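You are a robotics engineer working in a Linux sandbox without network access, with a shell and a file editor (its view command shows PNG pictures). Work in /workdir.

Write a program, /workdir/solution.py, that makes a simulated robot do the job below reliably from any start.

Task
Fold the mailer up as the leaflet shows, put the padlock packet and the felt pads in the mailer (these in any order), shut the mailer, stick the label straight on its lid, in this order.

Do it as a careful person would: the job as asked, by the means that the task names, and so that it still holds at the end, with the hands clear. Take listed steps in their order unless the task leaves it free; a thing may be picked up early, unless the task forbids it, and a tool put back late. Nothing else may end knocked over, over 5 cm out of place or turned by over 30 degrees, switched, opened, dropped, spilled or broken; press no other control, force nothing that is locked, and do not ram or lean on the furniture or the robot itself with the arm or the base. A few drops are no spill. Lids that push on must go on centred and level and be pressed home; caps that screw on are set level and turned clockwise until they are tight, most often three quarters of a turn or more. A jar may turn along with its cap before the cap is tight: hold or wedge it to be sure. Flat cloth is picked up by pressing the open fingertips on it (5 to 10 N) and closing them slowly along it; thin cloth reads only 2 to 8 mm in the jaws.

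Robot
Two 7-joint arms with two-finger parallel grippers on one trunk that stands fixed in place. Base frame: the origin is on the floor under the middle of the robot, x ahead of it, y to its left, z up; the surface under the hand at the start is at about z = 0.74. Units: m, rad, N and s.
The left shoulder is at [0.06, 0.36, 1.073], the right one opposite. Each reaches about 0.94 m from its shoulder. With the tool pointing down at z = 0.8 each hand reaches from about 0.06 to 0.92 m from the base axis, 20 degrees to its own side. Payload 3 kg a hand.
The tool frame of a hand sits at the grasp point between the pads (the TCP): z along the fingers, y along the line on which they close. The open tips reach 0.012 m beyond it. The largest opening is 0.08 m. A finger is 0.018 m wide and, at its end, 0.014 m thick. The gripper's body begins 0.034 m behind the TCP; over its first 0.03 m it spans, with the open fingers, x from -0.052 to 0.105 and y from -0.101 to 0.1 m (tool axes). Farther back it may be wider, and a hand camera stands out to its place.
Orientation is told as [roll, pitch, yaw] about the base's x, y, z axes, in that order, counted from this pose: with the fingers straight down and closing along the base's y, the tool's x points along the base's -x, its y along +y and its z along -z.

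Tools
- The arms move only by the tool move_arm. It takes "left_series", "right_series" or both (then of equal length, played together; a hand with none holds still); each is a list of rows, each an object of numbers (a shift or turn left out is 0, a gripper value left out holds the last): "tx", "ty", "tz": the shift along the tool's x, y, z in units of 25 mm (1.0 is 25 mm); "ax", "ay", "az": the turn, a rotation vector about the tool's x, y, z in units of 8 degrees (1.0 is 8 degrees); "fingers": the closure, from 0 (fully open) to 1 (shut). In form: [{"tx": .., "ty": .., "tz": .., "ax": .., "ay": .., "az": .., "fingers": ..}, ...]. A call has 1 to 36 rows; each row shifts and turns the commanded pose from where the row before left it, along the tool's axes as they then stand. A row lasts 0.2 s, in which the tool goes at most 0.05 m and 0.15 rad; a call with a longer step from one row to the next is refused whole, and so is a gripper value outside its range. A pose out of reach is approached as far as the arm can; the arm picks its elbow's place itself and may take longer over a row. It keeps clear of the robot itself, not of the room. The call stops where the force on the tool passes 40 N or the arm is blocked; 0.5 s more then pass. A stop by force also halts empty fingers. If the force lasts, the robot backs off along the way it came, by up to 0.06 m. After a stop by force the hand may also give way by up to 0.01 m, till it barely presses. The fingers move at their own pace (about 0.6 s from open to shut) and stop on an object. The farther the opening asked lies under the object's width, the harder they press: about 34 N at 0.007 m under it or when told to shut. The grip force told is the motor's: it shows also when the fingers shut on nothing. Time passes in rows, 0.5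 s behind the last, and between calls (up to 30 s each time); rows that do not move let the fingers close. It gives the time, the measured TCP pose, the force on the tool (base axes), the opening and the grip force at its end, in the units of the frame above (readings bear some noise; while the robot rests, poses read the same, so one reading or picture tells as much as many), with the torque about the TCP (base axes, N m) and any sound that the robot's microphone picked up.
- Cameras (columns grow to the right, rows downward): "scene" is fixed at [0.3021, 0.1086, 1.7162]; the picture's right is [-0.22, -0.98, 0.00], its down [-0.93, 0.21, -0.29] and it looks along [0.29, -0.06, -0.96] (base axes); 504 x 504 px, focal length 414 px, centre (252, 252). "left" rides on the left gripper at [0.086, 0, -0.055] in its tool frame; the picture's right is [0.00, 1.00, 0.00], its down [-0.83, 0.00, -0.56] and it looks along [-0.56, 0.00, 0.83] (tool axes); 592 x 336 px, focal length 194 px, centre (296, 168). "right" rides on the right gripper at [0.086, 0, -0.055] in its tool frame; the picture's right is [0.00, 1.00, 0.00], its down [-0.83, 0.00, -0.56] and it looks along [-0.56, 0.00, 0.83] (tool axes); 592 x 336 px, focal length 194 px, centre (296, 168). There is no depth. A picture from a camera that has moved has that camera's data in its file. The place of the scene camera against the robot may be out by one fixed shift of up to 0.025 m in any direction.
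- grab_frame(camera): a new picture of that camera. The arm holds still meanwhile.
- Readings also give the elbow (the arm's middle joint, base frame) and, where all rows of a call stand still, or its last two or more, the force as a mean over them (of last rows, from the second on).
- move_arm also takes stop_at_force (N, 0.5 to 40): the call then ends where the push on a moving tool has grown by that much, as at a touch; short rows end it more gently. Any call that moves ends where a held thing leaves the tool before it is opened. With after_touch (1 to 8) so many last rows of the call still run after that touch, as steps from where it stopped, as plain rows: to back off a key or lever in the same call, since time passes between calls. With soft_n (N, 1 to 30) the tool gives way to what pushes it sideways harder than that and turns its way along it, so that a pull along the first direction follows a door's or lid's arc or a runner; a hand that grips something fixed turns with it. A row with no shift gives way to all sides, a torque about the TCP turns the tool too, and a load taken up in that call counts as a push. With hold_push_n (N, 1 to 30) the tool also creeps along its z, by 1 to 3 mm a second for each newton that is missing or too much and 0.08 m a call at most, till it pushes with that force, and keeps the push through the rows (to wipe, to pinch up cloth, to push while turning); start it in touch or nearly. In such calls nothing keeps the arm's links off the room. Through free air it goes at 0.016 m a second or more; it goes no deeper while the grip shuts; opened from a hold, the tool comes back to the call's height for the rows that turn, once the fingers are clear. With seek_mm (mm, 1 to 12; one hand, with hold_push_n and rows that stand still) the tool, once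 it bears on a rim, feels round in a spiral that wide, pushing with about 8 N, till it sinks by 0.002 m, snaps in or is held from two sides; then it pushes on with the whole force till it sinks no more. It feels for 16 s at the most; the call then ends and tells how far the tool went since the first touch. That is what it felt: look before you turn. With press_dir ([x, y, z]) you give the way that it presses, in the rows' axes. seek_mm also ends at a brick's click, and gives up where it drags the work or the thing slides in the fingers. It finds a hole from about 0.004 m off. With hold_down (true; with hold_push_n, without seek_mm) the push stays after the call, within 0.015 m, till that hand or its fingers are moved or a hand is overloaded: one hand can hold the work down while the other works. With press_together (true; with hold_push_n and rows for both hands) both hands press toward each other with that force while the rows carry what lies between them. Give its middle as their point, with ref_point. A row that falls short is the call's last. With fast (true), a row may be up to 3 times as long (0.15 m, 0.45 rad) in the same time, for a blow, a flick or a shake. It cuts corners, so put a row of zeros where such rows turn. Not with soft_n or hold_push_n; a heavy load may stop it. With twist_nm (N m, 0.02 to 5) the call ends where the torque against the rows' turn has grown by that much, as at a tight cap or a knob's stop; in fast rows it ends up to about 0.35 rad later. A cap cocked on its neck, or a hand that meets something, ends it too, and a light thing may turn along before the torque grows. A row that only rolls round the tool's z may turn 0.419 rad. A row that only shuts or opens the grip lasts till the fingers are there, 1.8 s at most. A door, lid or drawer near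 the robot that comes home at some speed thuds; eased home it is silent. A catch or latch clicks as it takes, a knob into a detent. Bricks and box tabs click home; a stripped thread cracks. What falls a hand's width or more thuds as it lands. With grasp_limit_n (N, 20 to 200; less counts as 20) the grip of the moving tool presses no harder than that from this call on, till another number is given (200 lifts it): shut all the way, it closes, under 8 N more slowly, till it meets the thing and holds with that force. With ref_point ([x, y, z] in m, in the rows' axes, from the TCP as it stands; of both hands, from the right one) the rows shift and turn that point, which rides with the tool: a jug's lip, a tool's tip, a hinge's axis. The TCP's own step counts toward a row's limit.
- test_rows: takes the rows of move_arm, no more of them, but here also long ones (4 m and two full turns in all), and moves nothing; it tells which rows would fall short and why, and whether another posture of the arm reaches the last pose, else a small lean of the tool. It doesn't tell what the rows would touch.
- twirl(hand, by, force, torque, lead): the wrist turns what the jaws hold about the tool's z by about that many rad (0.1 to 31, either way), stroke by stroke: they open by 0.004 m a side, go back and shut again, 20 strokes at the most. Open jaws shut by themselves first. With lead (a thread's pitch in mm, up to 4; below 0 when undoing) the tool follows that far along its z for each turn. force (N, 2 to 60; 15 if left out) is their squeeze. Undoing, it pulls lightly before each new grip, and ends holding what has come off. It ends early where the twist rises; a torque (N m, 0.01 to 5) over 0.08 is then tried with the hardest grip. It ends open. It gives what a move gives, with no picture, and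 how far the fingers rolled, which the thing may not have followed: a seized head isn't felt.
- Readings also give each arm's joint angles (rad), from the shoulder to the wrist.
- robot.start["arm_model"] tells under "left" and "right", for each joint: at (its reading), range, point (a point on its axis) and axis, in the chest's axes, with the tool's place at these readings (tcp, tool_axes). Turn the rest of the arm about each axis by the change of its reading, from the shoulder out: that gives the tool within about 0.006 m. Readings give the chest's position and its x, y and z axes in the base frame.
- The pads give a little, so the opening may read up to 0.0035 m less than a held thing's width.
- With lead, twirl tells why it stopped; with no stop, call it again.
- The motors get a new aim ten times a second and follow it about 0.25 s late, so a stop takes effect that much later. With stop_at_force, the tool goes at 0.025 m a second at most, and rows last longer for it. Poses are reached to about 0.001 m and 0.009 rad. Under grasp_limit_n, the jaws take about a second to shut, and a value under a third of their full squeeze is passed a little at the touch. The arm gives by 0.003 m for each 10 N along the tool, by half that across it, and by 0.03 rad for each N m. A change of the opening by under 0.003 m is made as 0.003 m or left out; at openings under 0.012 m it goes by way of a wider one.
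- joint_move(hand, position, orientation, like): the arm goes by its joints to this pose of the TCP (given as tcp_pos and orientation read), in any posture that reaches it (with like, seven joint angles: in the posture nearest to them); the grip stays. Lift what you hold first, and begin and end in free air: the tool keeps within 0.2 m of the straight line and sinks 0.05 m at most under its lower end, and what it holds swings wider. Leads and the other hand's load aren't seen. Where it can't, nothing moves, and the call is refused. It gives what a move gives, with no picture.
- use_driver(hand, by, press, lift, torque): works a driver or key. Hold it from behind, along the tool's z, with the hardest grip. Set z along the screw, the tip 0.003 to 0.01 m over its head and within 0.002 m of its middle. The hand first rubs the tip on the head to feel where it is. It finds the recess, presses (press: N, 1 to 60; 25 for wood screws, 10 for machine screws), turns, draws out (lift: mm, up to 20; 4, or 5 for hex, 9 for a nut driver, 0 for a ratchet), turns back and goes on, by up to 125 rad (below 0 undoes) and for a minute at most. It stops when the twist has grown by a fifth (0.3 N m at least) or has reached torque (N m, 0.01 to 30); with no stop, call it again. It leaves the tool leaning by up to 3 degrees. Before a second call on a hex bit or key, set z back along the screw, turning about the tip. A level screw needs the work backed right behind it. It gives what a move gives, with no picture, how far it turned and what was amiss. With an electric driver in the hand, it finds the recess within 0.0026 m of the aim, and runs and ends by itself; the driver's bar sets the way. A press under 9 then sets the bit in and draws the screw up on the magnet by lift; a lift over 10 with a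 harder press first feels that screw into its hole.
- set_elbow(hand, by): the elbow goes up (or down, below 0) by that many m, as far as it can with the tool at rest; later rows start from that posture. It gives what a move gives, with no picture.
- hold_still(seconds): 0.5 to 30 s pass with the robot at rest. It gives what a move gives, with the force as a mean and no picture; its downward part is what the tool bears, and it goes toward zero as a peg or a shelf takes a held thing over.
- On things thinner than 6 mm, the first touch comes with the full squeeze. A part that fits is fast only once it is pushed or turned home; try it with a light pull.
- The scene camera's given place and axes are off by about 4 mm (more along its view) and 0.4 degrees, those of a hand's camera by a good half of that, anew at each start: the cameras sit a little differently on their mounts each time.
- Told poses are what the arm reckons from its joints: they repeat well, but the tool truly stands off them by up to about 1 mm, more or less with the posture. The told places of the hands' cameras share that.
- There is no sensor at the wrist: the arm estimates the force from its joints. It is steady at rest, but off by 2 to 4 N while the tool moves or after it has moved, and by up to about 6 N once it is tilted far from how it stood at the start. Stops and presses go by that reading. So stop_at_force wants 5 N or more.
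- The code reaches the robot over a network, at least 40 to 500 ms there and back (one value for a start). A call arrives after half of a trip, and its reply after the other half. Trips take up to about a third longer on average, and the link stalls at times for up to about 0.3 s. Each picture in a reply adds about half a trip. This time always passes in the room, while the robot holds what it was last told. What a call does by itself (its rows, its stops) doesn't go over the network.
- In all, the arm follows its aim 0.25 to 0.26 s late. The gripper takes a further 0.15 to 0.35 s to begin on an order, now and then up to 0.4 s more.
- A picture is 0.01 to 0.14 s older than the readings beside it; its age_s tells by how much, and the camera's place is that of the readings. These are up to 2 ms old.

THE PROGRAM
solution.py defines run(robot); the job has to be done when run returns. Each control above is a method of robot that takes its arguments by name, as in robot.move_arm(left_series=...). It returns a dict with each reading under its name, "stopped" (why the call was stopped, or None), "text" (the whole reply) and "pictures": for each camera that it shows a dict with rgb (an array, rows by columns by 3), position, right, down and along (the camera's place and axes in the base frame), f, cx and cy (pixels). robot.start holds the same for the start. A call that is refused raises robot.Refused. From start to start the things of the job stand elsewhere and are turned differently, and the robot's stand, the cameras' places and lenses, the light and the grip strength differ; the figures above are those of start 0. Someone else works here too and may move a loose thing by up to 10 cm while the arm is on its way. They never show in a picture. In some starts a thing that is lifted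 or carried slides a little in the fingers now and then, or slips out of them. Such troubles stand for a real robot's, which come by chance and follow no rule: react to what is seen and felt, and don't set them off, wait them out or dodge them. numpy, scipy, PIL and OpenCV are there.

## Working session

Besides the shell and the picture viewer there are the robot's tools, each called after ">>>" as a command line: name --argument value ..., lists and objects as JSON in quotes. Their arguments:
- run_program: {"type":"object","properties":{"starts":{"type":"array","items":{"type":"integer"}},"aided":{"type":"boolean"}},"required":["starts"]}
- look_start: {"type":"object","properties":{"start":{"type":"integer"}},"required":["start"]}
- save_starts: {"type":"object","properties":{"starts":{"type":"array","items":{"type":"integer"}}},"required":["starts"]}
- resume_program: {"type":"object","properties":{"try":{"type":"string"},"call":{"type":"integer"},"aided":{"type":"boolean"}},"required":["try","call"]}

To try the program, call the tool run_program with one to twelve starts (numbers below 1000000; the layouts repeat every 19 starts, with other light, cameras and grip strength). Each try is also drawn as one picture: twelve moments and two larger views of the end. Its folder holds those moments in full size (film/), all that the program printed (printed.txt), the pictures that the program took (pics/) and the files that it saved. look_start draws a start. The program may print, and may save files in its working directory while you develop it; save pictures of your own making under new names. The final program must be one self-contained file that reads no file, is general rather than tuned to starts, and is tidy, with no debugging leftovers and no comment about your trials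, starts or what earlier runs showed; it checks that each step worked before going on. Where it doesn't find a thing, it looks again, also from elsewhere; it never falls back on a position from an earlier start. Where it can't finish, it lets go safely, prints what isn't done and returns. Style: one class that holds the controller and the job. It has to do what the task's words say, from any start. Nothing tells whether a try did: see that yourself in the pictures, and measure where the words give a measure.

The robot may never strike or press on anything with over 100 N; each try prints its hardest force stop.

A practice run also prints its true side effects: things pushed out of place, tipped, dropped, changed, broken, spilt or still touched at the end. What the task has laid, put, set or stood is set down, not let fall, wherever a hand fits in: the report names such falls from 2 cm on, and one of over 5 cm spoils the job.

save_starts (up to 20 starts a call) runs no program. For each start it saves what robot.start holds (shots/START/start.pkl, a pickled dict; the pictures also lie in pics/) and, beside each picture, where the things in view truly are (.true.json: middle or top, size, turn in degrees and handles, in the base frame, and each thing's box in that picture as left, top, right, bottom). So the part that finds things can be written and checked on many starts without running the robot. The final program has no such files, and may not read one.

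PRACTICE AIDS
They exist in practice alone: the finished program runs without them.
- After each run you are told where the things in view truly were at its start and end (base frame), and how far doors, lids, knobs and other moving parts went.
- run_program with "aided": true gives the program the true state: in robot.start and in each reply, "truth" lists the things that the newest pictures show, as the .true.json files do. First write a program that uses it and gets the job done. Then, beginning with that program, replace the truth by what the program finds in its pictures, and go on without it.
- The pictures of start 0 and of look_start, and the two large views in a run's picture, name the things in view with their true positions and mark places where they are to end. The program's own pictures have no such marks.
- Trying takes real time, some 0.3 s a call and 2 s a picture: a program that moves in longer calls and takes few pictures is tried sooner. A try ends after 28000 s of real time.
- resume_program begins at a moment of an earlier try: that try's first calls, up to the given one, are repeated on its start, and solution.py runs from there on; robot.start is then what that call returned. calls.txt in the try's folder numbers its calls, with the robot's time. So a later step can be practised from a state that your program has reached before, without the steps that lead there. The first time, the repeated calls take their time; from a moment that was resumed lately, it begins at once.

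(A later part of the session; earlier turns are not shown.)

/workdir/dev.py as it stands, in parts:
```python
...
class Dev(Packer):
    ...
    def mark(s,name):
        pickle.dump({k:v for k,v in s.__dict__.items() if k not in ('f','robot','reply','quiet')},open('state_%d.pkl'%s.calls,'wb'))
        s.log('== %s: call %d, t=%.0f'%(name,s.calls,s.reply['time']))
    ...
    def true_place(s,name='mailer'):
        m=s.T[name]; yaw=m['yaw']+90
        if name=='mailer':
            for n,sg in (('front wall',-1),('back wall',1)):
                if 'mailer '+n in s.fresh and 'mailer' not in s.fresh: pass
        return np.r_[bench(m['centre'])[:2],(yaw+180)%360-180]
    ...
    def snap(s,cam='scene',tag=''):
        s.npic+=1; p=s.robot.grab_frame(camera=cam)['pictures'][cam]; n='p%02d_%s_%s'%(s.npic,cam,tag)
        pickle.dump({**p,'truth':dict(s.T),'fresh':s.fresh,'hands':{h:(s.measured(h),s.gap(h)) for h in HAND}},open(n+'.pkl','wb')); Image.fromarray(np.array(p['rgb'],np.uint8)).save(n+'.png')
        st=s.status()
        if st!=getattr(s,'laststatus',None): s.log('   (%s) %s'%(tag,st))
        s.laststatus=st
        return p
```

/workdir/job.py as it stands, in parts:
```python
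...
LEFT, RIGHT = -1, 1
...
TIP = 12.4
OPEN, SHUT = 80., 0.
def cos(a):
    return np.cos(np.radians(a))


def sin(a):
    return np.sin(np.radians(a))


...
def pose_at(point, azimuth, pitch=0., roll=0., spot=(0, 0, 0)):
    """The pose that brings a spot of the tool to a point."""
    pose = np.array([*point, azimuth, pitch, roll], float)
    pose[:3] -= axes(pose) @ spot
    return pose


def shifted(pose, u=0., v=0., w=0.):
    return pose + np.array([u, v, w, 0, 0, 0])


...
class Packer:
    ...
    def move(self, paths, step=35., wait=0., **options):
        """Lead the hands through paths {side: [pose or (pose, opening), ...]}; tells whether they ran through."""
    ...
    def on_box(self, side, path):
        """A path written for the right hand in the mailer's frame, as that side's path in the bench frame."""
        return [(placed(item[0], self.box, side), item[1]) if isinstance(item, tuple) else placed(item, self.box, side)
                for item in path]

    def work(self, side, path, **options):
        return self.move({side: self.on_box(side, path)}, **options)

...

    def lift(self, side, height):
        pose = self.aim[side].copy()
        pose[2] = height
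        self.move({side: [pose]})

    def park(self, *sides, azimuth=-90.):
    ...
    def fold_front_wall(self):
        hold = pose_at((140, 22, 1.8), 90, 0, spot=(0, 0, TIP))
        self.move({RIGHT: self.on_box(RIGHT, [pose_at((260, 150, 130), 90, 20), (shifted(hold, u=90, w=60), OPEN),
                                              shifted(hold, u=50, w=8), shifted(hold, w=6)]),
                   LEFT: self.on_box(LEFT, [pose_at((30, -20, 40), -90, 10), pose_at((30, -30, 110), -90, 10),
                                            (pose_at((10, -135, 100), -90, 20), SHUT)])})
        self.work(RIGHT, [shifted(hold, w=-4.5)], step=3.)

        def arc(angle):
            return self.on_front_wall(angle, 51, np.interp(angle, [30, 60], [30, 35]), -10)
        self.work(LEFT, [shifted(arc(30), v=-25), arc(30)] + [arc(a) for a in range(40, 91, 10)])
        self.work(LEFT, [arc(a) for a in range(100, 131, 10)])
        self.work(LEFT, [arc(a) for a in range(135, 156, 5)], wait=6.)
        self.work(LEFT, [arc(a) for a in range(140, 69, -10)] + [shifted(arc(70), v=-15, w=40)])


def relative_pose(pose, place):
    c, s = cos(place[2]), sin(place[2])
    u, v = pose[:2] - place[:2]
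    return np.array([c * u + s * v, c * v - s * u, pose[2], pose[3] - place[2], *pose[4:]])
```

View /workdir/v/leaf.png

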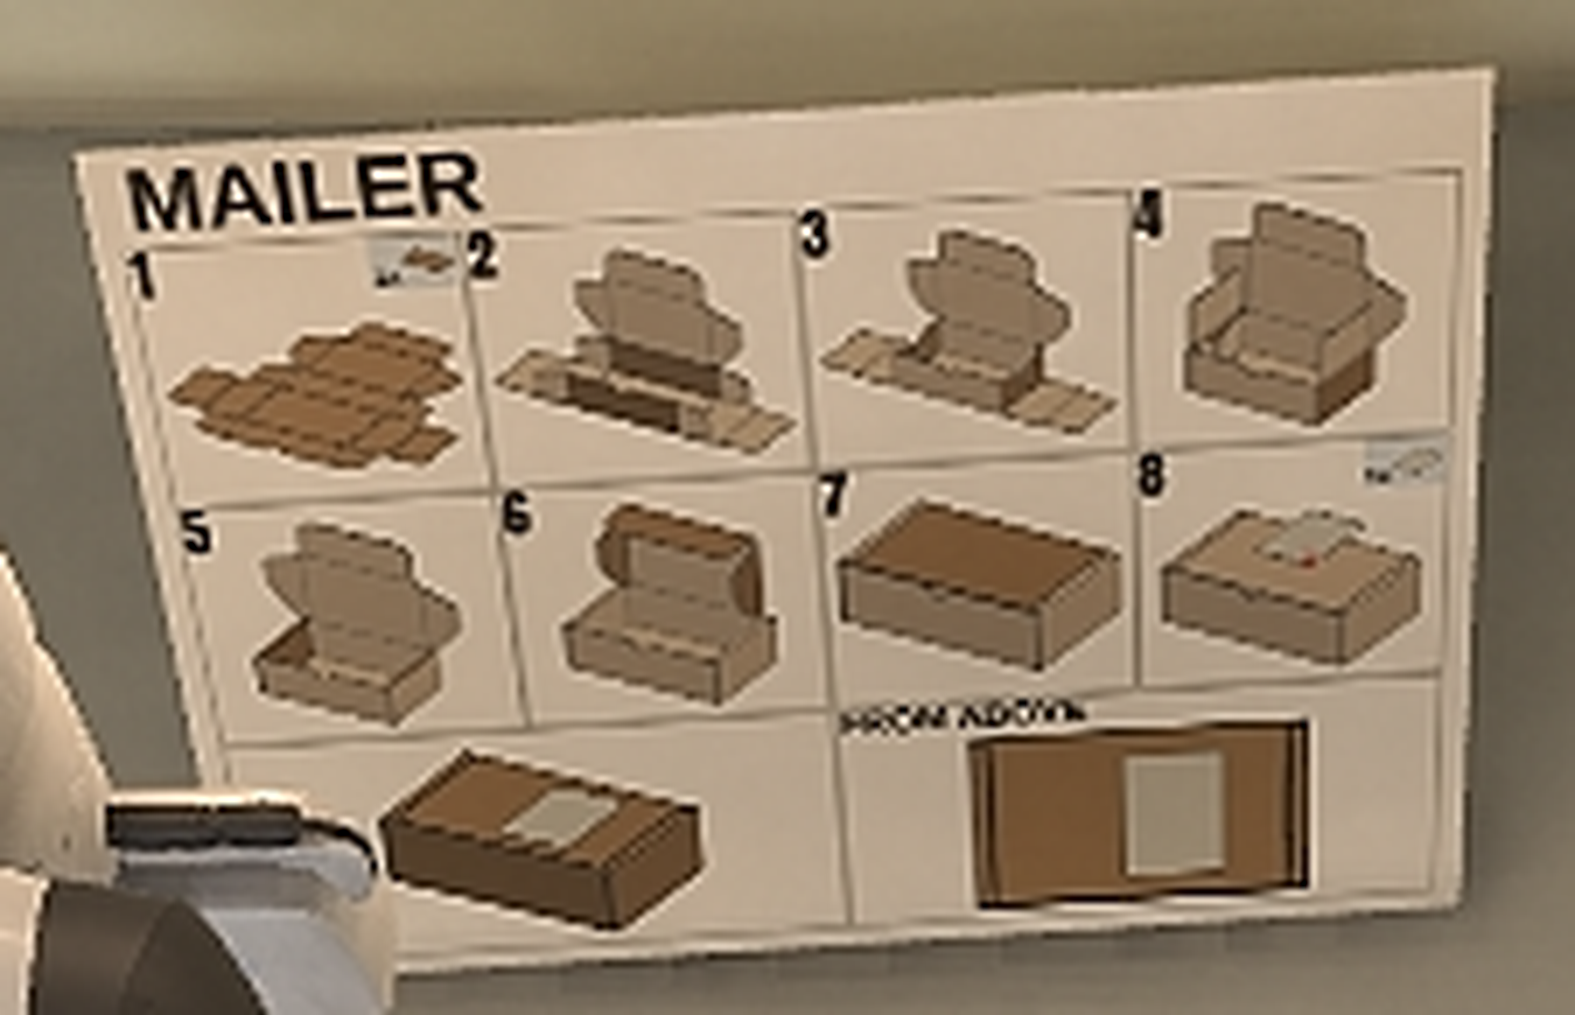

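View /workdir/v/blank.png

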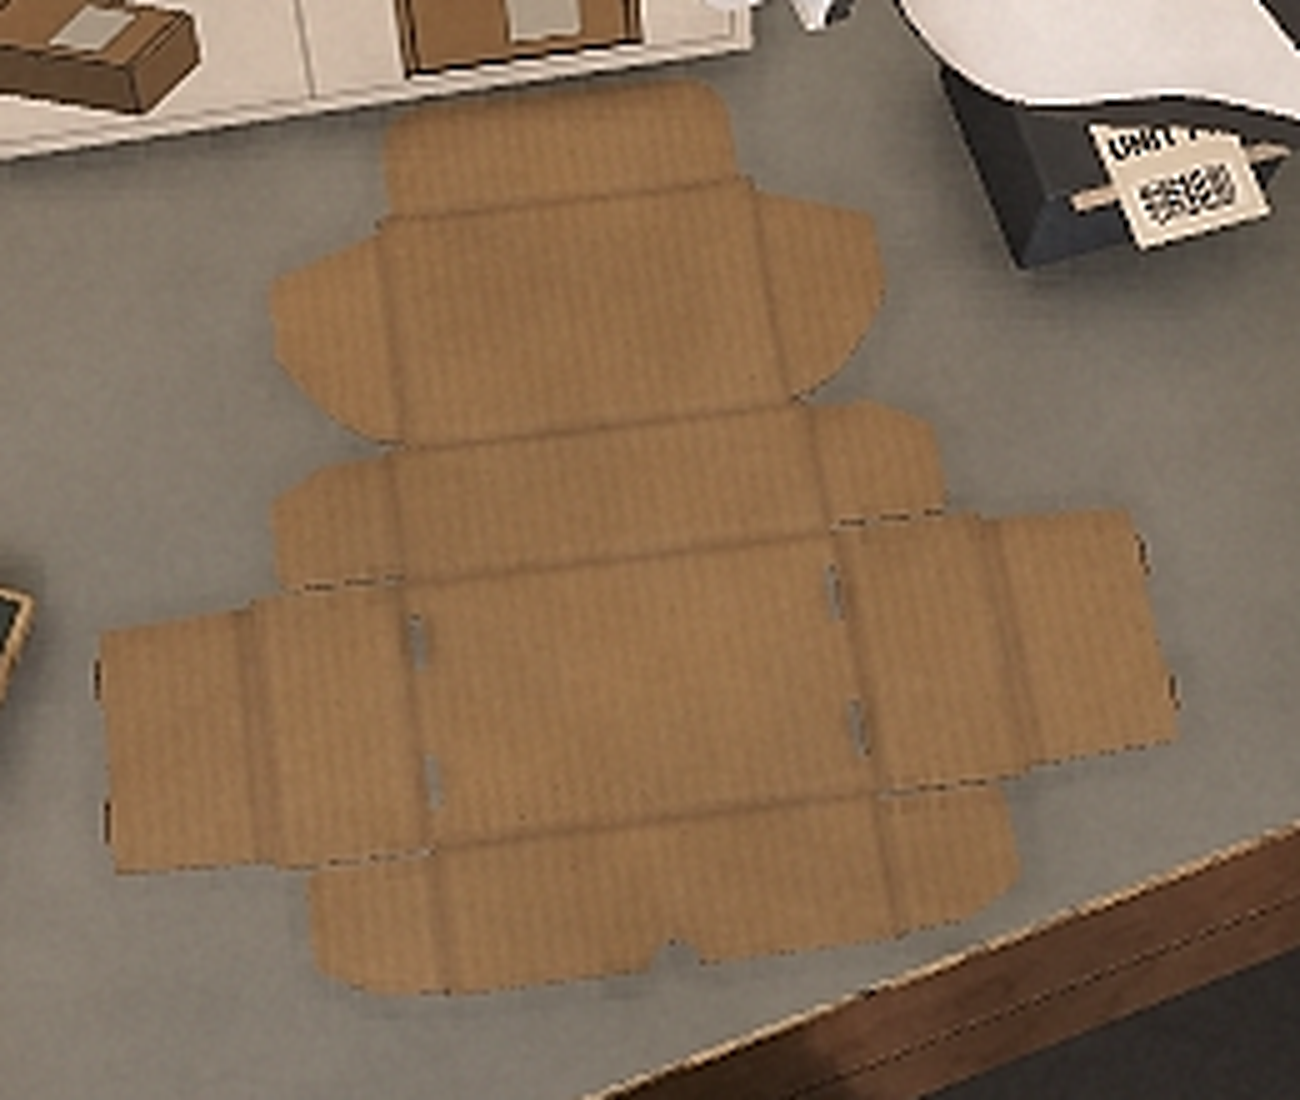

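```bash
cd /workdir; python3 - <<'E'
import re
s=open('job.py').read()
s=s.replace("""    def lift(self, side, height):
        pose = self.aim[side].copy()
        pose[2] = height
        self.move({side: [pose]})
""","""    def lift(self, side, height):
        pose = self.aim[side].copy()
        self.move({side: [shifted(pose, w=4), shifted(pose, w=9), shifted(pose, w=height - pose[2])]})
""")
s=s.replace("""        hold = pose_at((140, 22, 1.8), 90, 0, spot=(0, 0, TIP))
""","""        hold = pose_at((140, 22, 1.8), 90, 0, spot=(0, 0, TIP))
        self.lift(LEFT, 35)
""")
open('job.py','w').write(s)
E
cat > solution.py <<'E'
import sys; sys.path.insert(0,'/workdir')
from dev import *
def run(robot):
    c=Dev(robot,resume=('020_start14',29))
    c.fold_front_wall(); c.snap()
    c.mark('front wall')
E
cat show; cat sheet.py; cat runs/020_start14/log.txt | tail -40
```

```text
#!/bin/bash
# show [cols] [scale] : log and picture sheet of the newest run
R=$(ls -dt /workdir/runs/*/ | head -1); echo $R; cat $R/log.txt
fs=$(ls $R/p[0-9]*.png 2>/dev/null); [ -n "$fs" ] && python3 /workdir/sheet.py /workdir/v/a.png ${1:-3} ${2:-0.8} $fs
import sys
from PIL import Image, ImageDraw
# usage: sheet.py out cols scale files...
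out,cols,sc=sys.argv[1],int(sys.argv[2]),float(sys.argv[3]); fs=sys.argv[4:]
ims=[Image.open(f).convert('RGB') for f in fs]
ims=[i.resize((int(i.width*sc),int(i.height*sc)),Image.LANCZOS) for i in ims]
w=max(i.width for i in ims);h=max(i.height for i in ims)
W=Image.new('RGB',(w*cols,h*((len(ims)+cols-1)//cols)))
for k,i in enumerate(ims):
    W.paste(i,(w*(k%cols),h*(k//cols))); ImageDraw.Draw(W).text((w*(k%cols)+3,h*(k//cols)+3),fs[k].split('/')[-1],fill=(0,255,255))
W.save(out)
 34.3 186 R[45 93 18] e[0 1 5|0] F[4 -6 14] {f+/BW 0, f+/rBE 0, f-/BW 0}
        FW=40 box[0 0 2|0] t0
 37.0 223 L[-40 -61 107] F[-2 -4 2]
        BW=28 FW=61 box[-1 8 30|-1] t28
 39.3 224 L[-40 36 152] ARMS 42 fore/body | left hand out of reach, approached as far as the arm can: row 8 (row 8: the arm would meet the other arm; short by 0.013 m and 0.0 rad)
        BW=70 FW=62 box[-1 40 57|-1] t70
 41.4 225 L[-41 -95 107]
        BW=29 FW=40 box[-1 9 30|-1] t29
   () BW=28 FW=40 box[-1 9 30|-1] t29
 44.9 230 R[250 151 259]
        BW=28 FW=40 box[-1 8 30|-1] t29
 47.8 231 L[-30 26 94]
 52.4 232 L[-31 -20 30]
        BW=27 FW=40 box[-1 1 8|-1] t6
   () BW=27 FW=40 box[-1 -0 2|-1] t1
 55.5 185 L[-30 -37 22]
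        BW=27 FW=40 box[0 0 1|0] t0
 57.1 186 L[-30 -37 18] e[-0 1 5|0] F[-5 -0 18] {f+/base 0, f-/base 0}
== front held: call 24, t=57
 60.8 239 R[45 279 89]
 65.9 240 R[45 26 68] F[-0 5 1] {f+/LID 0, f-/LID 0} ARMS 45 block/body
        BW=130 FW=39 LID=-7 box[1 0 1|0] t0
 73.6 242 R[45 15 52] e[0 8 6|0] F[4 17 12] {f+/LID 0, f-/LID 0} ARMS 27 block/body
        lBE=-24 rBE=-24 BW=145 FW=39 LID=-34 box[1 -3 1|-1] t0
 76.2 243 R[45 145 114]
        lBE=-10 rBE=-10 BW=80 FW=39 LID=-14 box[2 -5 1|-2] t0
== back wall: call 29, t=76
 77.6 247 R[51 151 116] L[-28 -35 18] {f+/base 0, f-/base 0} STOP stopped in row 2 (left hand): the force on the tool passed its limit at 40 N (the readings are from after the 
        lBE=-10 rBE=-10 BW=79 FW=39 LID=-14 box[-0 2 1|0] t0
 91.8 251 R[137 24 13] e[-3 2 3|1] F[-4 4 10] {body/BW 0, body/LID 0, block/rBE 0, block/rWG 0, f+/table 0, f-/table 0} ARMS 23 body/body
        lBE=-10 rBE=-8 BW=110 FW=34 LID=-18 box[13 -31 2|-19] t0
 94.8 255 L[8 -74 58] e[-2 1 0|0] ARMS 38 body/l6
        lBE=-10 rWG=2 BW=110 FW=30 LID=-19 box[18 -57 2|-6] t0
 96.3 256 L[7 -40 46] e[-2 2 -1|0] F[-4 -2 2] {cam/FW 0} ARMS 23 block/body
        lBE=-10 rWG=2 BW=109 FW=30 LID=-19 box[18 -57 2|-6] t0
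104.3 257 L[7 -27 30] e[-3 1 0|0] F[-2 -3 3] {body/LID 2, body/rWG 2, block/LID 0, cam/FW 0} ARMS 17 block/body
        lBE=-10 rWG=2 rBE=-6 BW=109 FW=22 LID=-20 box[15 -48 1|-11] t0
107.0 258 L[7 -106 93] e[-3 2 -1|0] ARMS 39 body/l6
        ~lBE=-10 rBE=-6 BW=109 FW=30 LID=-18 box[15 -48 2|-11] t0
== front wall: call 37, t=107
```

>>> resume_program --try "020_start14" --call 29 --aided true

```text
start 14: the program ran to its end; ended at 99 s after 8 calls; force stops 0; side effects: order is still touched; order right side is still touched; order right inner is still touched; picture: runs/021_start14/film.png
truly, at the start (base frame, m): mailer middle [0.485, -0.03, 0.741], turned -91.0 degrees; padlock packet middle [0.571, 0.37, 0.765], turned -161.0 degrees; mailer inside top [0.489, -0.03, 0.743], turned -91.0 degrees; felt pads middle [0.598, 0.274, 0.763], turned -170.0 degrees; address label middle [0.606, -0.434, 0.815], turned -88.0 degrees; mailer left inner wall middle [0.49, 0.169, 0.741], turned to 0.0 degrees (shut 90.0, open 0.0); mailer left wall top middle [0.489, 0.135, 0.741], turned to 0.0 degrees (shut 90.0, open 0.0); order board middle [0.585, 0.322, 0.747], turned -165.0 degrees; mailer left outer wall middle [0.488, 0.1, 0.741], turned to -0.0 degrees (shut 90.0, open 0.0); mailer left back ear middle [0.577, 0.089, 0.741], turned to 0.0 degrees (shut 90.0, open 0.0); mailer right lid wing middle [0.662, -0.145, 0.741], turned to 0.0 degrees (shut 90.0, open 0.0); mailer right back ear middle [0.571, -0.153, 0.741], turned to 0.0 degrees (shut 90.0, open 0.0); mailer right wall top middle [0.481, -0.195, 0.741], turned to 0.0 degrees (shut 90.0, open 0.0); mailer right inner wall middle [0.48, -0.229, 0.741], turned to 0.0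 degrees (shut 90.0, open 0.0); mailer left front ear middle [0.399, 0.093, 0.741], turned to -0.0 degrees (shut 90.0, open 0.0); mailer left lid wing middle [0.668, 0.076, 0.741], turned to 0.0 degrees (shut 90.0, open 0.0)
truly, at the end (base frame, m): mailer middle [0.416, -0.048, 0.741], turned -96.0 degrees; padlock packet middle [0.571, 0.37, 0.765], turned -161.0 degrees; mailer inside top [0.42, -0.049, 0.743], turned -96.0 degrees; felt pads middle [0.598, 0.274, 0.763], turned -170.0 degrees; address label middle [0.606, -0.434, 0.815], turned -88.0 degrees; mailer right outer wall middle [0.403, -0.178, 0.741], turned to 0.0 degrees (shut 90.0, open 0.0); mailer right wall top middle [0.4, -0.213, 0.741], turned to -0.2 degrees (shut 90.0, open 0.0); mailer right back ear middle [0.473, -0.176, 0.77], turned to -9.9 degrees (shut 90.0, open 0.0); mailer right inner wall middle [0.396, -0.247, 0.741], turned to 0.2 degrees (shut 90.0, open 0.0); mailer front wall middle [0.356, -0.042, 0.773], turned to 85.9 degrees (shut 90.0, open 0.0); mailer right front ear middle [0.338, -0.162, 0.771], turned to -13.0 degrees (shut 90.0, open 0.0); mailer right lid wing middle [0.499, -0.168, 0.857], turned to 0.1 degrees (shut 90.0, open 0.0); mailer back wall middle [0.481, -0.055, 0.773], turned to 80.0 degrees (shut 90.0, open 0.0); mailer left front ear middle [0.362, 0.078, 0.771], turned to -13.0 degrees (shut 90.0, open 0.0); mailer lid middle [0.509, -0.058, 0.856], turned to -14.2 degrees (shut 90.0, open 0.0); mailer left outer wall middle [0.43, 0.081, 0.742], turned to 0.0 degrees (shut 90.0, open 0.0)
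truly, parts that move: mailer left inner wall turns from 90 (shut) to 0 (open) degrees: 0 at the start, 0 to 0 on the way, -0 at the end; mailer left wall top turns from 90 (shut) to 0 (open) degrees: 0 at the start, 0 to 0 on the way, -0 at the end; mailer left outer wall turns from 90 (shut) to 0 (open) degrees: -0 at the start, -0 to 0.1 on the way, 0 at the end; mailer left back ear turns from 90 (shut) to 0 (open) degrees: 0 at the start, -23.6 to 0.2 on the way, -9.9 at the end; mailer right lid wing turns from 90 (shut) to 0 (open) degrees: 0 at the start, 0 to 0.2 on the way, 0.1 at the end; mailer right back ear turns from 90 (shut) to 0 (open) degrees: 0 at the start, -23.6 to 0.1 on the way, -9.9 at the end; mailer right wall top turns from 90 (shut) to 0 (open) degrees: 0 at the start, -0.2 to 0 on the way, -0.2 at the end; mailer right inner wall turns from 90 (shut) to 0 (open) degrees: 0 at the start, 0 to 0.2 on the way, 0.2 at the end
```

```bash
cd /workdir; ./show 2 1.2
```

```text
/workdir/runs/021_start14/
 77.8 190 L[-32 -33 34]
        lBE=-10 rBE=-10 BW=80 FW=39 LID=-14 box[0 0 1|0] t0
 82.1 247 R[140 22 20] {stalk/rWG 1} L[-10 -134 100] ARMS 49 body/l6
        ~lBE=-10 rBE=-10 BW=80 FW=39 LID=-14 box[-1 -0 1|0] t0
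 83.6 251 R[140 22 15] e[0 -0 5|0] F[3 -4 18] {stalk/rWG 1, f+/rIW 0, f-/base 0, f-/rOW 0} ARMS 48 body/l6
 86.4 255 L[9 -74 57] F[-3 -2 -0] {f+/FW 0, f-/FW 0} ARMS 39 body/l6
        ~lBE=-10 rBE=-10 BW=80 FW=87 LID=-14 box[-2 3 2|-1] t0
 87.9 256 L[10 -41 47] F[1 -3 5] {f+/FW 0, f-/FW 0} ARMS 23 block/body
        ~lBE=-10 rBE=-10 BW=80 FW=127 LID=-14 box[-2 3 1|-1] t0
 95.7 257 L[10 -29 35] e[0 -1 5|0] F[-4 -8 18] {f+/FW 0, f-/FW 0} ARMS 16 block/body
        ~lBE=-10 rBE=-10 lFE=-29 rFE=-29 BW=80 FW=147 LID=-14 box[-1 3 1|-1] t0
 98.4 258 L[9 -106 93] ARMS 38 body/l6
        ~lBE=-10 rBE=-10 lFE=-13 rFE=-13 BW=80 FW=86 LID=-14 box[-2 3 1|-1] t0
== front wall: call 37, t=98
```

View /workdir/runs/021_start14/film.png

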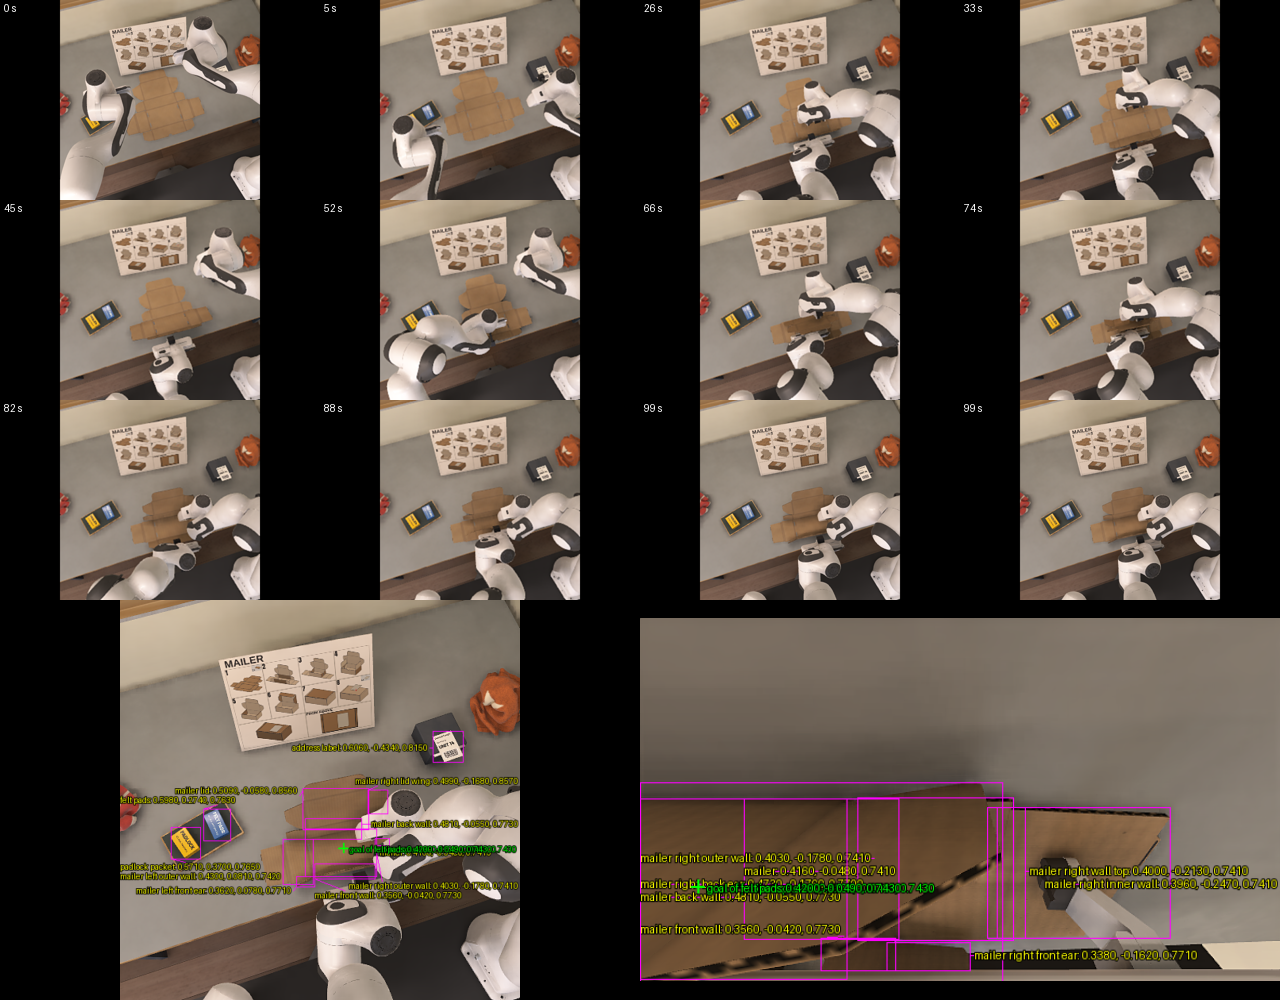

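```bash
cd /workdir; cat lay.py; ls shots/0 shots/0/pics; python3 - <<'E'
import json,glob,numpy as np
for n in range(19):
    T={}
    for f in glob.glob(f'/workdir/shots/{n}/pics/*.true.json'):
        d=json.load(open(f)); d=d.get('things',d) if isinstance(d,dict) else d
        for x in d: T[x['name']]=x
    if n==0: print({k:v for k,v in T.items() if 'mailer ' not in k})
    o='%2d '%n
    for k in ('mailer','order board','padlock packet','felt pads','address label','label feeder'):
        if k in T:
            c=T[k].get('centre'); o+='%s(%4.0f %4.0f %4.0f) '%(k[:3],-c[1]*1000,c[0]*1000,(T[k]['yaw']+90+180)%360-180)
    print(o)
E
```

```text
import pickle,json,cv2,numpy as np
from lib import *
tiles=[]
for s in range(19):
    st=pickle.load(open(f'shots/{s}/start.pkl','rb'))
    p=st['pictures']['scene']
    xs=np.arange(0.95,0.05,-0.003); ys=np.arange(0.6,-0.6,-0.003)
    X,Y=np.meshgrid(xs,ys,indexing='ij')
    uv=proj(p,np.c_[X.ravel(),Y.ravel(),np.full(X.size,0.74)]).reshape(*X.shape,2).astype(np.float32)
    im=cv2.remap(np.array(p['rgb'],np.uint8),uv[...,0],uv[...,1],cv2.INTER_LINEAR)
    for x in (0.2,0.3,0.4):
        r=int((0.95-x)/0.003); im[r,::4]=(0,255,255)
    cv2.putText(im,str(s),(3,20),0,0.7,(255,255,0),2)
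    tiles.append(im)
tiles.append(tiles[0]*0)
Image.fromarray(np.vstack([np.hstack(tiles[i:i+4]) for i in range(0,20,4)])).save('v/a.png')
shots/0:
pics
start.pkl

shots/0/pics:
000_left.json
000_left.png
000_left.true.json
000_right.json
000_right.png
000_right.true.json
000_scene.json
000_scene.png
000_scene.true.json
{'mailer': {'name': 'mailer', 'centre': [0.5, 0.056, 0.741], 'size': [0.196, 0.118, 0.003], 'yaw': -118.0, 'tilt': 0, 'foot_top_z': [0.74, 0.743], 'box': [83, 65, 210, 169]}, 'padlock packet': {'name': 'padlock packet', 'centre': [0.691, 0.295, 0.765], 'size': [0.075, 0.048, 0.022], 'yaw': -19.0, 'tilt': 0, 'foot_top_z': [0.754, 0.776], 'box': [267, 191, 296, 224]}, 'felt pads': {'name': 'felt pads', 'centre': [0.729, 0.387, 0.763], 'size': [0.08, 0.045, 0.018], 'yaw': -28.0, 'tilt': 0, 'foot_top_z': [0.754, 0.772], 'box': [304, 203, 338, 234]}, 'address label': {'name': 'address label', 'centre': [0.631, -0.258, 0.815], 'size': [0.06, 0.085, 0.0], 'yaw': -68.0, 'tilt': 0, 'foot_top_z': [0.814, 0.816], 'box': [0, 200, 25, 222]}, 'label feeder': {'name': 'label feeder', 'centre': [0.668, -0.243, 0.777], 'size': [0.12, 0.118, 0.075], 'yaw': -68.0, 'tilt': 0, 'foot_top_z': [0.74, 0.815], 'box': [0, 170, 92, 240]}, 'order board': {'name': 'order board', 'centre': [0.71, 0.341, 0.747], 'size': [0.12, 0.21, 0.014], 'yaw': -23.0, 'tilt': 0, 'foot_top_z': [0.74, 0.754], 'box': [252, 176, 352, 235]}}
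 0 mai( -56  500  -28) ord(-341  710   67) pad(-295  691   71) fel(-387  729   62) add( 258  631   22) lab( 243  668   22) 
 1 mai( -61  359   13) ord(-383  473 -150) pad(-408  516 -146) fel(-358  430 -155) add( 350  551   20) lab( 336  589   20) 
 2 mai( -58  518   10) pad(-304  633  141) fel(-372  560  132) add( 323  606  -11) lab( 330  646  -11) 
 3 mai(  19  450   -3) ord(-244  648 -177) pad(-247  698 -173) fel(-241  598  178) add( 362  527   15) lab( 352  566   15) 
 4 mai( -97  469   -8) ord(-417  675  -69) pad(-463  657  -65) fel(-370  693  -74) add( 253  597  -19) lab( 266  635  -19) 
 5 mai(  17  364   -6) ord(-382  422  102) pad(-333  432  106) fel(-431  411   97) add( 284  569  -24) lab( 301  606  -24) 
 6 mai( -53  384   19) ord(-410  581  -81) pad(-460  574  -77) fel(-361  589  -86) add( 242  557   13) 
 7 mai(  64  493  -21) ord(-290  654  -16) pad(-304  606  -12) fel(-277  702  -21) add( 361  627  -32) lab( 383  661  -32) 
 8 mai(  46  366  -13) ord(-296  445  -37) pad(-326  405  -33) fel(-266  485  -42) add( 343  494   -4) lab( 346  534   -4) 
 9 mai(  71  476   32) ord(-247  487  -72) pad(-295  472  -68) fel(-199  502  -77) add( 449  540   15) lab( 438  579   15) 
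10 mai(  -4  436   18) pad(-385  646   52) fel(-459  712   43) add( 303  589  -22) lab( 318  627  -22) 
11 mai(  20  471   -4) ord(-362  543  -65) pad(-407  522  -61) fel(-316  564  -70) add( 343  605   -7) lab( 348  645   -7) 
12 mai(  32  459   15) ord(-366  541  -72) pad(-414  526  -68) fel(-319  557  -77) add( 323  538  -29) lab( 342  573  -29) 
13 mai(  13  431  -16) ord(-313  577  168) pad(-302  626  172) fel(-323  528  163) add( 355  554   29) lab( 335  590   29) 
14 mai(  30  485   -1) ord(-322  585  -75) pad(-370  571  -71) fel(-274  598  -80) add( 434  606    2) 
15 mai( -29  388  -22) ord(-452  474   61) pad(-408  450   65) fel(-496  498   56) add( 244  540   22) lab( 229  577   22) 
16 mai(  54  410  -12) ord(-284  486  170) pad(-275  536  174) fel(-293  437  165) add( 362  557  -30) lab( 383  592  -30) 
17 mai( -22  463   -9) pad(-363  749  172) fel(-384  651  163) add( 293  656   28) lab( 274  692   28) 
18 mai( -28  450   -4) ord(-345  588  177) pad(-342  638 -179) fel(-348  538  172) add( 342  572  -25) lab( 359  609  -25) 
```

```bash
cd /workdir; python3 lay.py
```

```text
(no output)
```

View /workdir/v/a.png

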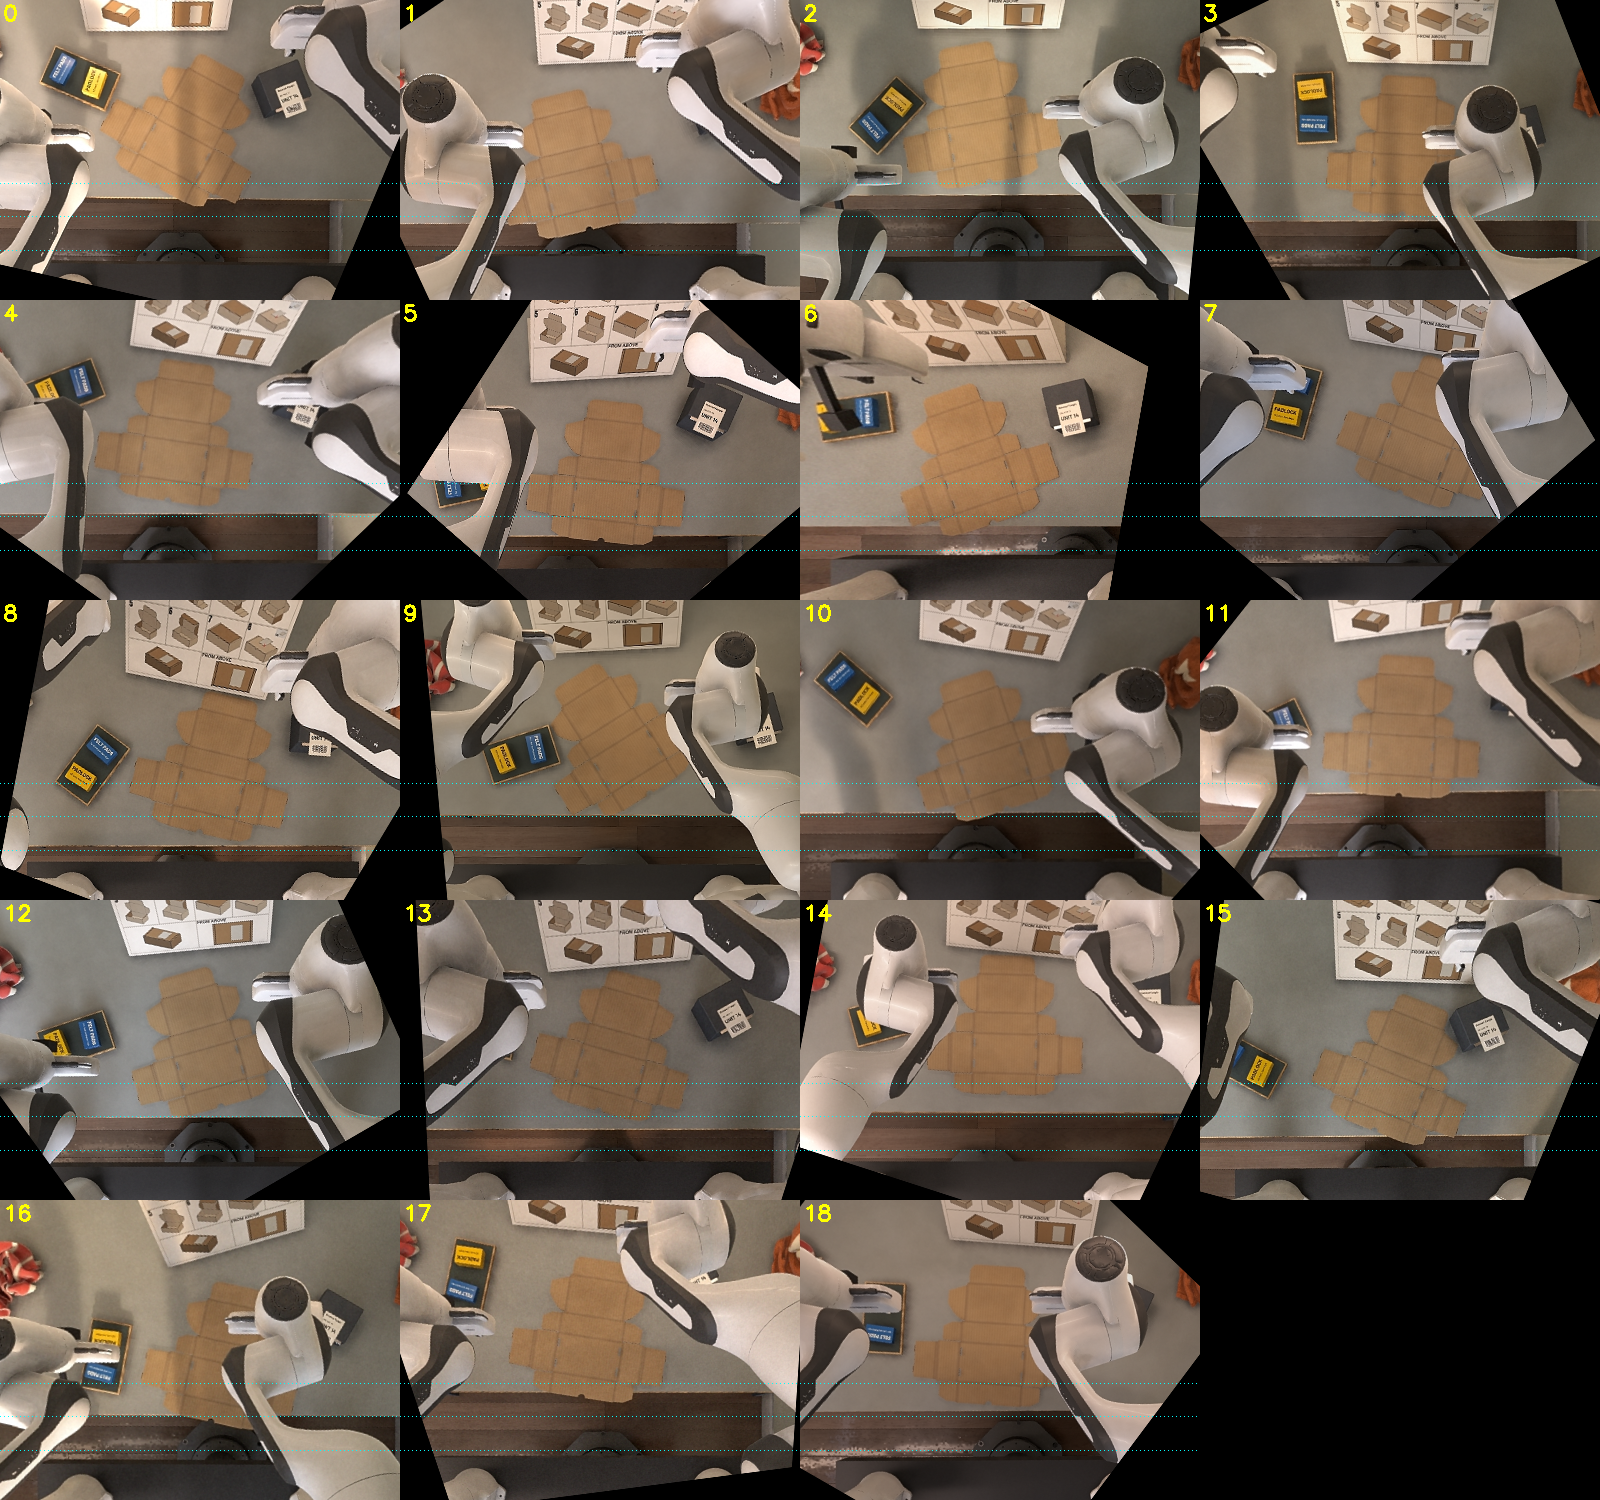

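```bash
cd /workdir; python3 - <<'E'
s=open('job.py').read()
s=s.replace("""

def relative_pose(""","""
    def pinch_front_wall(self, side):
        grip = pose_at((68, -59, 53), 0, 22)
        self.work(side, [(shifted(grip, u=25, w=60), 50), shifted(grip, u=12, w=30), grip, (grip, SHUT)], wait=1.)
        self.work(side, [shifted(grip, w=-1.5)])

    @staticmethod
    def on_ear(end, angle, pitch):
        \"\"\"The back of the inner open finger against the outside of the front (-1) or back (1) ear.\"\"\"
        along, out = np.array([cos(angle), -end * sin(angle)]), np.array([sin(angle), end * cos(angle)])
        middle = (95, 66 if end > 0 else -59) + 38 * along + (9 * abs(out[1]) + 8.5 * abs(out[0]) + 1.5) * out
        return pose_at((*middle, 30), -90, pitch, spot=(0, 48.5, TIP))

    def fold_ears(self, side):
        def fork(angle):
            point = (95 + 43 * cos(angle) + 2 * sin(angle), 66 - 43 * sin(angle) + 2 * cos(angle), 30)
            return pose_at(point, -np.interp(angle, [0, 90], [0, 65]), np.interp(angle, [10, 70], [30, 10]),
                           spot=(0, -30, TIP))
        start = fork(-28)
        self.work(side, [(shifted(start, u=70, w=70), 60), shifted(start, u=45, w=10), start])
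        self.work(side, [fork(a) for a in range(-10, 111, 15)], wait=2.)
        self.work(side, [fork(80), shifted(fork(60), u=10, w=50)])
        start = self.on_ear(1, 40, 10)
        self.work(side, [(shifted(start, u=15, v=-15, w=50), OPEN), shifted(start, u=25, v=-15), start])
        self.work(side, [self.on_ear(1, a, 10) for a in range(60, 166, 15)], wait=4.)
        self.work(side, [self.on_ear(1, a, 10) for a in range(140, 79, -20)])
        start = self.on_ear(-1, -28, 0)
        self.work(side, [shifted(self.on_ear(1, 80, 10), v=-20, w=50), shifted(start, w=50), start])
        self.work(side, [self.on_ear(-1, a, 0) for a in range(-10, 156, 15)], wait=4.)
        self.work(side, [self.on_ear(-1, a, 0) for a in range(140, 79, -20)]
                  + [shifted(self.on_ear(-1, 80, 0), u=10, w=50)])


def relative_pose(""")
open('job.py','w').write(s)
E
cat > solution.py <<'E'
import sys; sys.path.insert(0,'/workdir')
from dev import *
def run(robot):
    c=Dev(robot,resume=('021_start14',8))
    c.lift(RIGHT,30)
    c.move({LEFT:c.on_box(LEFT,[pose_at((60,-110,140),-70,20),pose_at((93,-59,130),0,22)]),RIGHT:c.on_box(RIGHT,[pose_at((230,10,60),90,0),pose_at((300,10,150),0,10)])})
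    c.snap(); c.box=c.true_place()
    c.pinch_front_wall(LEFT); c.snap()
    c.mark('pinched')
    c.fold_ears(RIGHT); c.snap(); c.snap('right'); c.snap('left')
    c.mark('ears')
E
ls runs/021_start14; cat runs/021_start14/calls.txt | tail -12
```

```text
calls.txt
film
film.png
log.txt
p01_scene_.pkl
p01_scene_.png
pics
printed.txt
solution.py
state_37.pkl
26 65.9 s move_arm
27 73.6 s move_arm
28 76.2 s move_arm
29 76.4 s grab_frame
30 77.8 s move_arm
31 82.1 s move_arm
32 83.6 s move_arm
33 86.4 s move_arm
34 87.9 s move_arm
35 95.7 s move_arm
36 98.4 s move_arm
37 98.6 s grab_frame
```

```bash
cd /workdir; sed -i "s/('021_start14',8)/('021_start14',37)/" solution.py
```

```text
(no output)
```

>>> resume_program --try "021_start14" --call 37 --aided true

```text
start 14: the program ran to its end; ended at 142 s after 18 calls; force stops 0; side effects: order front is still touched; picture: runs/022_start14/film.png
truly, at the start (base frame, m): mailer middle [0.485, -0.03, 0.741], turned -91.0 degrees; padlock packet middle [0.571, 0.37, 0.765], turned -161.0 degrees; mailer inside top [0.489, -0.03, 0.743], turned -91.0 degrees; felt pads middle [0.598, 0.274, 0.763], turned -170.0 degrees; address label middle [0.606, -0.434, 0.815], turned -88.0 degrees; mailer left inner wall middle [0.49, 0.169, 0.741], turned to 0.0 degrees (shut 90.0, open 0.0); mailer left wall top middle [0.489, 0.135, 0.741], turned to 0.0 degrees (shut 90.0, open 0.0); order board middle [0.585, 0.322, 0.747], turned -165.0 degrees; mailer left outer wall middle [0.488, 0.1, 0.741], turned to -0.0 degrees (shut 90.0, open 0.0); mailer left back ear middle [0.577, 0.089, 0.741], turned to 0.0 degrees (shut 90.0, open 0.0); mailer right lid wing middle [0.662, -0.145, 0.741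], turned to 0.0 degrees (shut 90.0, open 0.0); mailer right back ear middle [0.571, -0.153, 0.741], turned to 0.0 degrees (shut 90.0, open 0.0); mailer right wall top middle [0.481, -0.195, 0.741], turned to 0.0 degrees (shut 90.0, open 0.0); mailer right inner wall middle [0.48, -0.229, 0.741], turned to 0.0 degrees (shut 90.0, open 0.0); mailer left front ear middle [0.399, 0.093, 0.741], turned to -0.0 degrees (shut 90.0, open 0.0); mailer left lid wing middle [0.668, 0.076, 0.741], turned to 0.0 degrees (shut 90.0, open 0.0)
truly, at the end (base frame, m): mailer middle [0.419, -0.045, 0.742], turned -94.0 degrees; padlock packet middle [0.571, 0.37, 0.765], turned -161.0 degrees; mailer inside top [0.423, -0.045, 0.743], turned -94.0 degrees; felt pads middle [0.598, 0.274, 0.763], turned -170.0 degrees; address label middle [0.606, -0.434, 0.815], turned -88.0 degrees; mailer left front ear middle [0.362, 0.079, 0.772], turned to -12.9 degrees (shut 90.0, open 0.0); mailer front wall middle [0.36, -0.041, 0.773], turned to 90.0 degrees (shut 90.0, open 0.0); mailer right wall top middle [0.409, -0.21, 0.742], turned to -0.1 degrees (shut 90.0, open 0.0); mailer right inner wall middle [0.406, -0.244, 0.742], turned to 0.1 degrees (shut 90.0, open 0.0); mailer right front ear middle [0.38, -0.138, 0.772], turned to 89.7 degrees (shut 90.0, open 0.0); mailer left outer wall middle [0.428, 0.085, 0.742], turned to 0.2 degrees (shut 90.0, open 0.0); mailer right outer wall middle [0.411, -0.175, 0.742], turned to 0.1 degrees (shut 90.0, open 0.0); mailer right back ear middle [0.456, -0.143, 0.778], turned to 88.8 degrees (shut 90.0, open 0.0); mailer left back ear middle [0.5, 0.071, 0.769], turned to -9.8 degrees (shut 90.0, open 0.0); mailer back wall middle [0.488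, -0.05, 0.772], turned to 72.1 degrees (shut 90.0, open 0.0); mailer right lid wing middle [0.521, -0.162, 0.85], turned to 0.1 degrees (shut 90.0, open 0.0)
truly, parts that move: mailer left inner wall turns from 90 (shut) to 0 (open) degrees: 0 at the start, 0 to 0 on the way, -0 at the end; mailer left wall top turns from 90 (shut) to 0 (open) degrees: 0 at the start, 0 to 0 on the way, -0 at the end; mailer left outer wall turns from 90 (shut) to 0 (open) degrees: -0 at the start, -0 to 0.2 on the way, 0.2 at the end; mailer left back ear turns from 90 (shut) to 0 (open) degrees: 0 at the start, -9.9 to 0 on the way, -9.8 at the end; mailer right lid wing turns from 90 (shut) to 0 (open) degrees: 0 at the start, 0 to 0.1 on the way, 0.1 at the end; mailer right back ear turns from 90 (shut) to 0 (open) degrees: 0 at the start, -9.9 to 155 on the way, 88.8 at the end; mailer right wall top turns from 90 (shut) to 0 (open) degrees: 0 at the start, -0.2 to 0 on the way, -0.1 at the end; mailer right inner wall turns from 90 (shut) to 0 (open) degrees: 0 at the start, 0 to 0.2 on the way, 0.1 at the end
```

```bash
cd /workdir; ./show 3 0.9
```

```text
/workdir/runs/022_start14/
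100.0 190 R[140 22 29] {stalk/rWG 0, cam/rWG 0} ARMS 46 body/l6
        lBE=-10 rBE=-10 lFE=-13 ~rFE=-13 BW=80 FW=86 LID=-14 box[-3 5 1|1] t0
105.7 6 L[-93 -58 129] R[301 11 149] LIM r q4=2.92
        lBE=-10 ~rBE=-10 lFE=-13 ~rFE=-13 BW=79 FW=86 LID=-14 box[-3 5 1|1] t0
109.8 262 L[-68 -59 52] g2.8 {f+/FW 0, f-/FW 0}
        lBE=-10 ~rBE=-10 lFE=-13 rFE=-13 BW=78 FW=90 LID=-14 box[-1 1 2|0] t0
110.8 263 L[-68 -59 52] g2.8 {f+/FW 0, f-/FW 0}
        lBE=-10 ~rBE=-10 lFE=-13 rFE=-13 BW=78 FW=90 LID=-14 box[-1 1 1|0] t0
   () lBE=-10 ~rBE=-10 lFE=-13 rFE=-13 BW=78 FW=90 LID=-14 box[-1 1 2|0] t0
== pinched: call 43, t=111
113.5 278 R[138 58 40] g60.0
        lBE=-10 rBE=-10 lFE=-13 rFE=-13 BW=77 FW=90 ~LID=-14 box[-1 1 2|0] t0
117.8 279 R[96 6 42] g60.2 {f-/rBE 0} ARMS -31 plate/l6 STOP stopped in row 12 (left hand): the arm was blocked (arm near the other arm); the commanded pose is now the mea
        lBE=-10 rBE=60 lFE=-13 rFE=-13 BW=88 FW=90 LID=-15 box[-2 1 2|0] t0
119.1 280 R[96 6 42] g60.2 {f-/rBE 0} ARMS -31 plate/l6 STOP stopped in row 2 (left hand): the arm was blocked (arm near the other arm); the commanded pose is now the meas
        lBE=-10 rBE=60 lFE=-13 rFE=-13 BW=87 FW=90 LID=-15 box[-2 1 2|0] t0
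121.6 282 R[183 50 44] e[2 -0 2|0] F[5 0 7] {f+/rBE 1} ARMS 27 plate/l6
        lBE=-10 rBE=41 lFE=-13 rFE=-13 BW=78 FW=90 ~LID=-15 box[-8 6 2|5] t0
128.0 283 R[111 42 42] {f+/rBE 0} ARMS -42 plate/l6
        lBE=-10 rBE=155 lFE=-13 rFE=-13 BW=72 FW=90 LID=-15 box[-3 2 2|1] t0
129.5 284 R[162 28 43] ARMS 2 plate/l6
        lBE=-10 rBE=89 lFE=-13 rFE=-13 BW=71 FW=90 ~LID=-15 box[-2 1 2|0] t0
131.6 286 R[171 -88 42] ARMS 21 l6/l6
        lBE=-10 rBE=89 lFE=-13 rFE=-13 BW=72 FW=90 ~LID=-15 box[-2 1 2|0] t0
139.0 287 R[115 -31 42] {f+/rFE 0} ARMS -47 plate/l6 LIM r q6=-0.47
        lBE=-10 rBE=89 lFE=-13 rFE=156 BW=72 FW=90 ~LID=-15 box[-2 1 2|0] t0
141.0 288 R[171 -24 93] ARMS 0 l6/l6 LIM r q6=-0.53
        lBE=-10 rBE=89 lFE=-13 rFE=90 BW=72 FW=90 ~LID=-15 box[-2 1 2|0] t0
== ears: call 55, t=141
```

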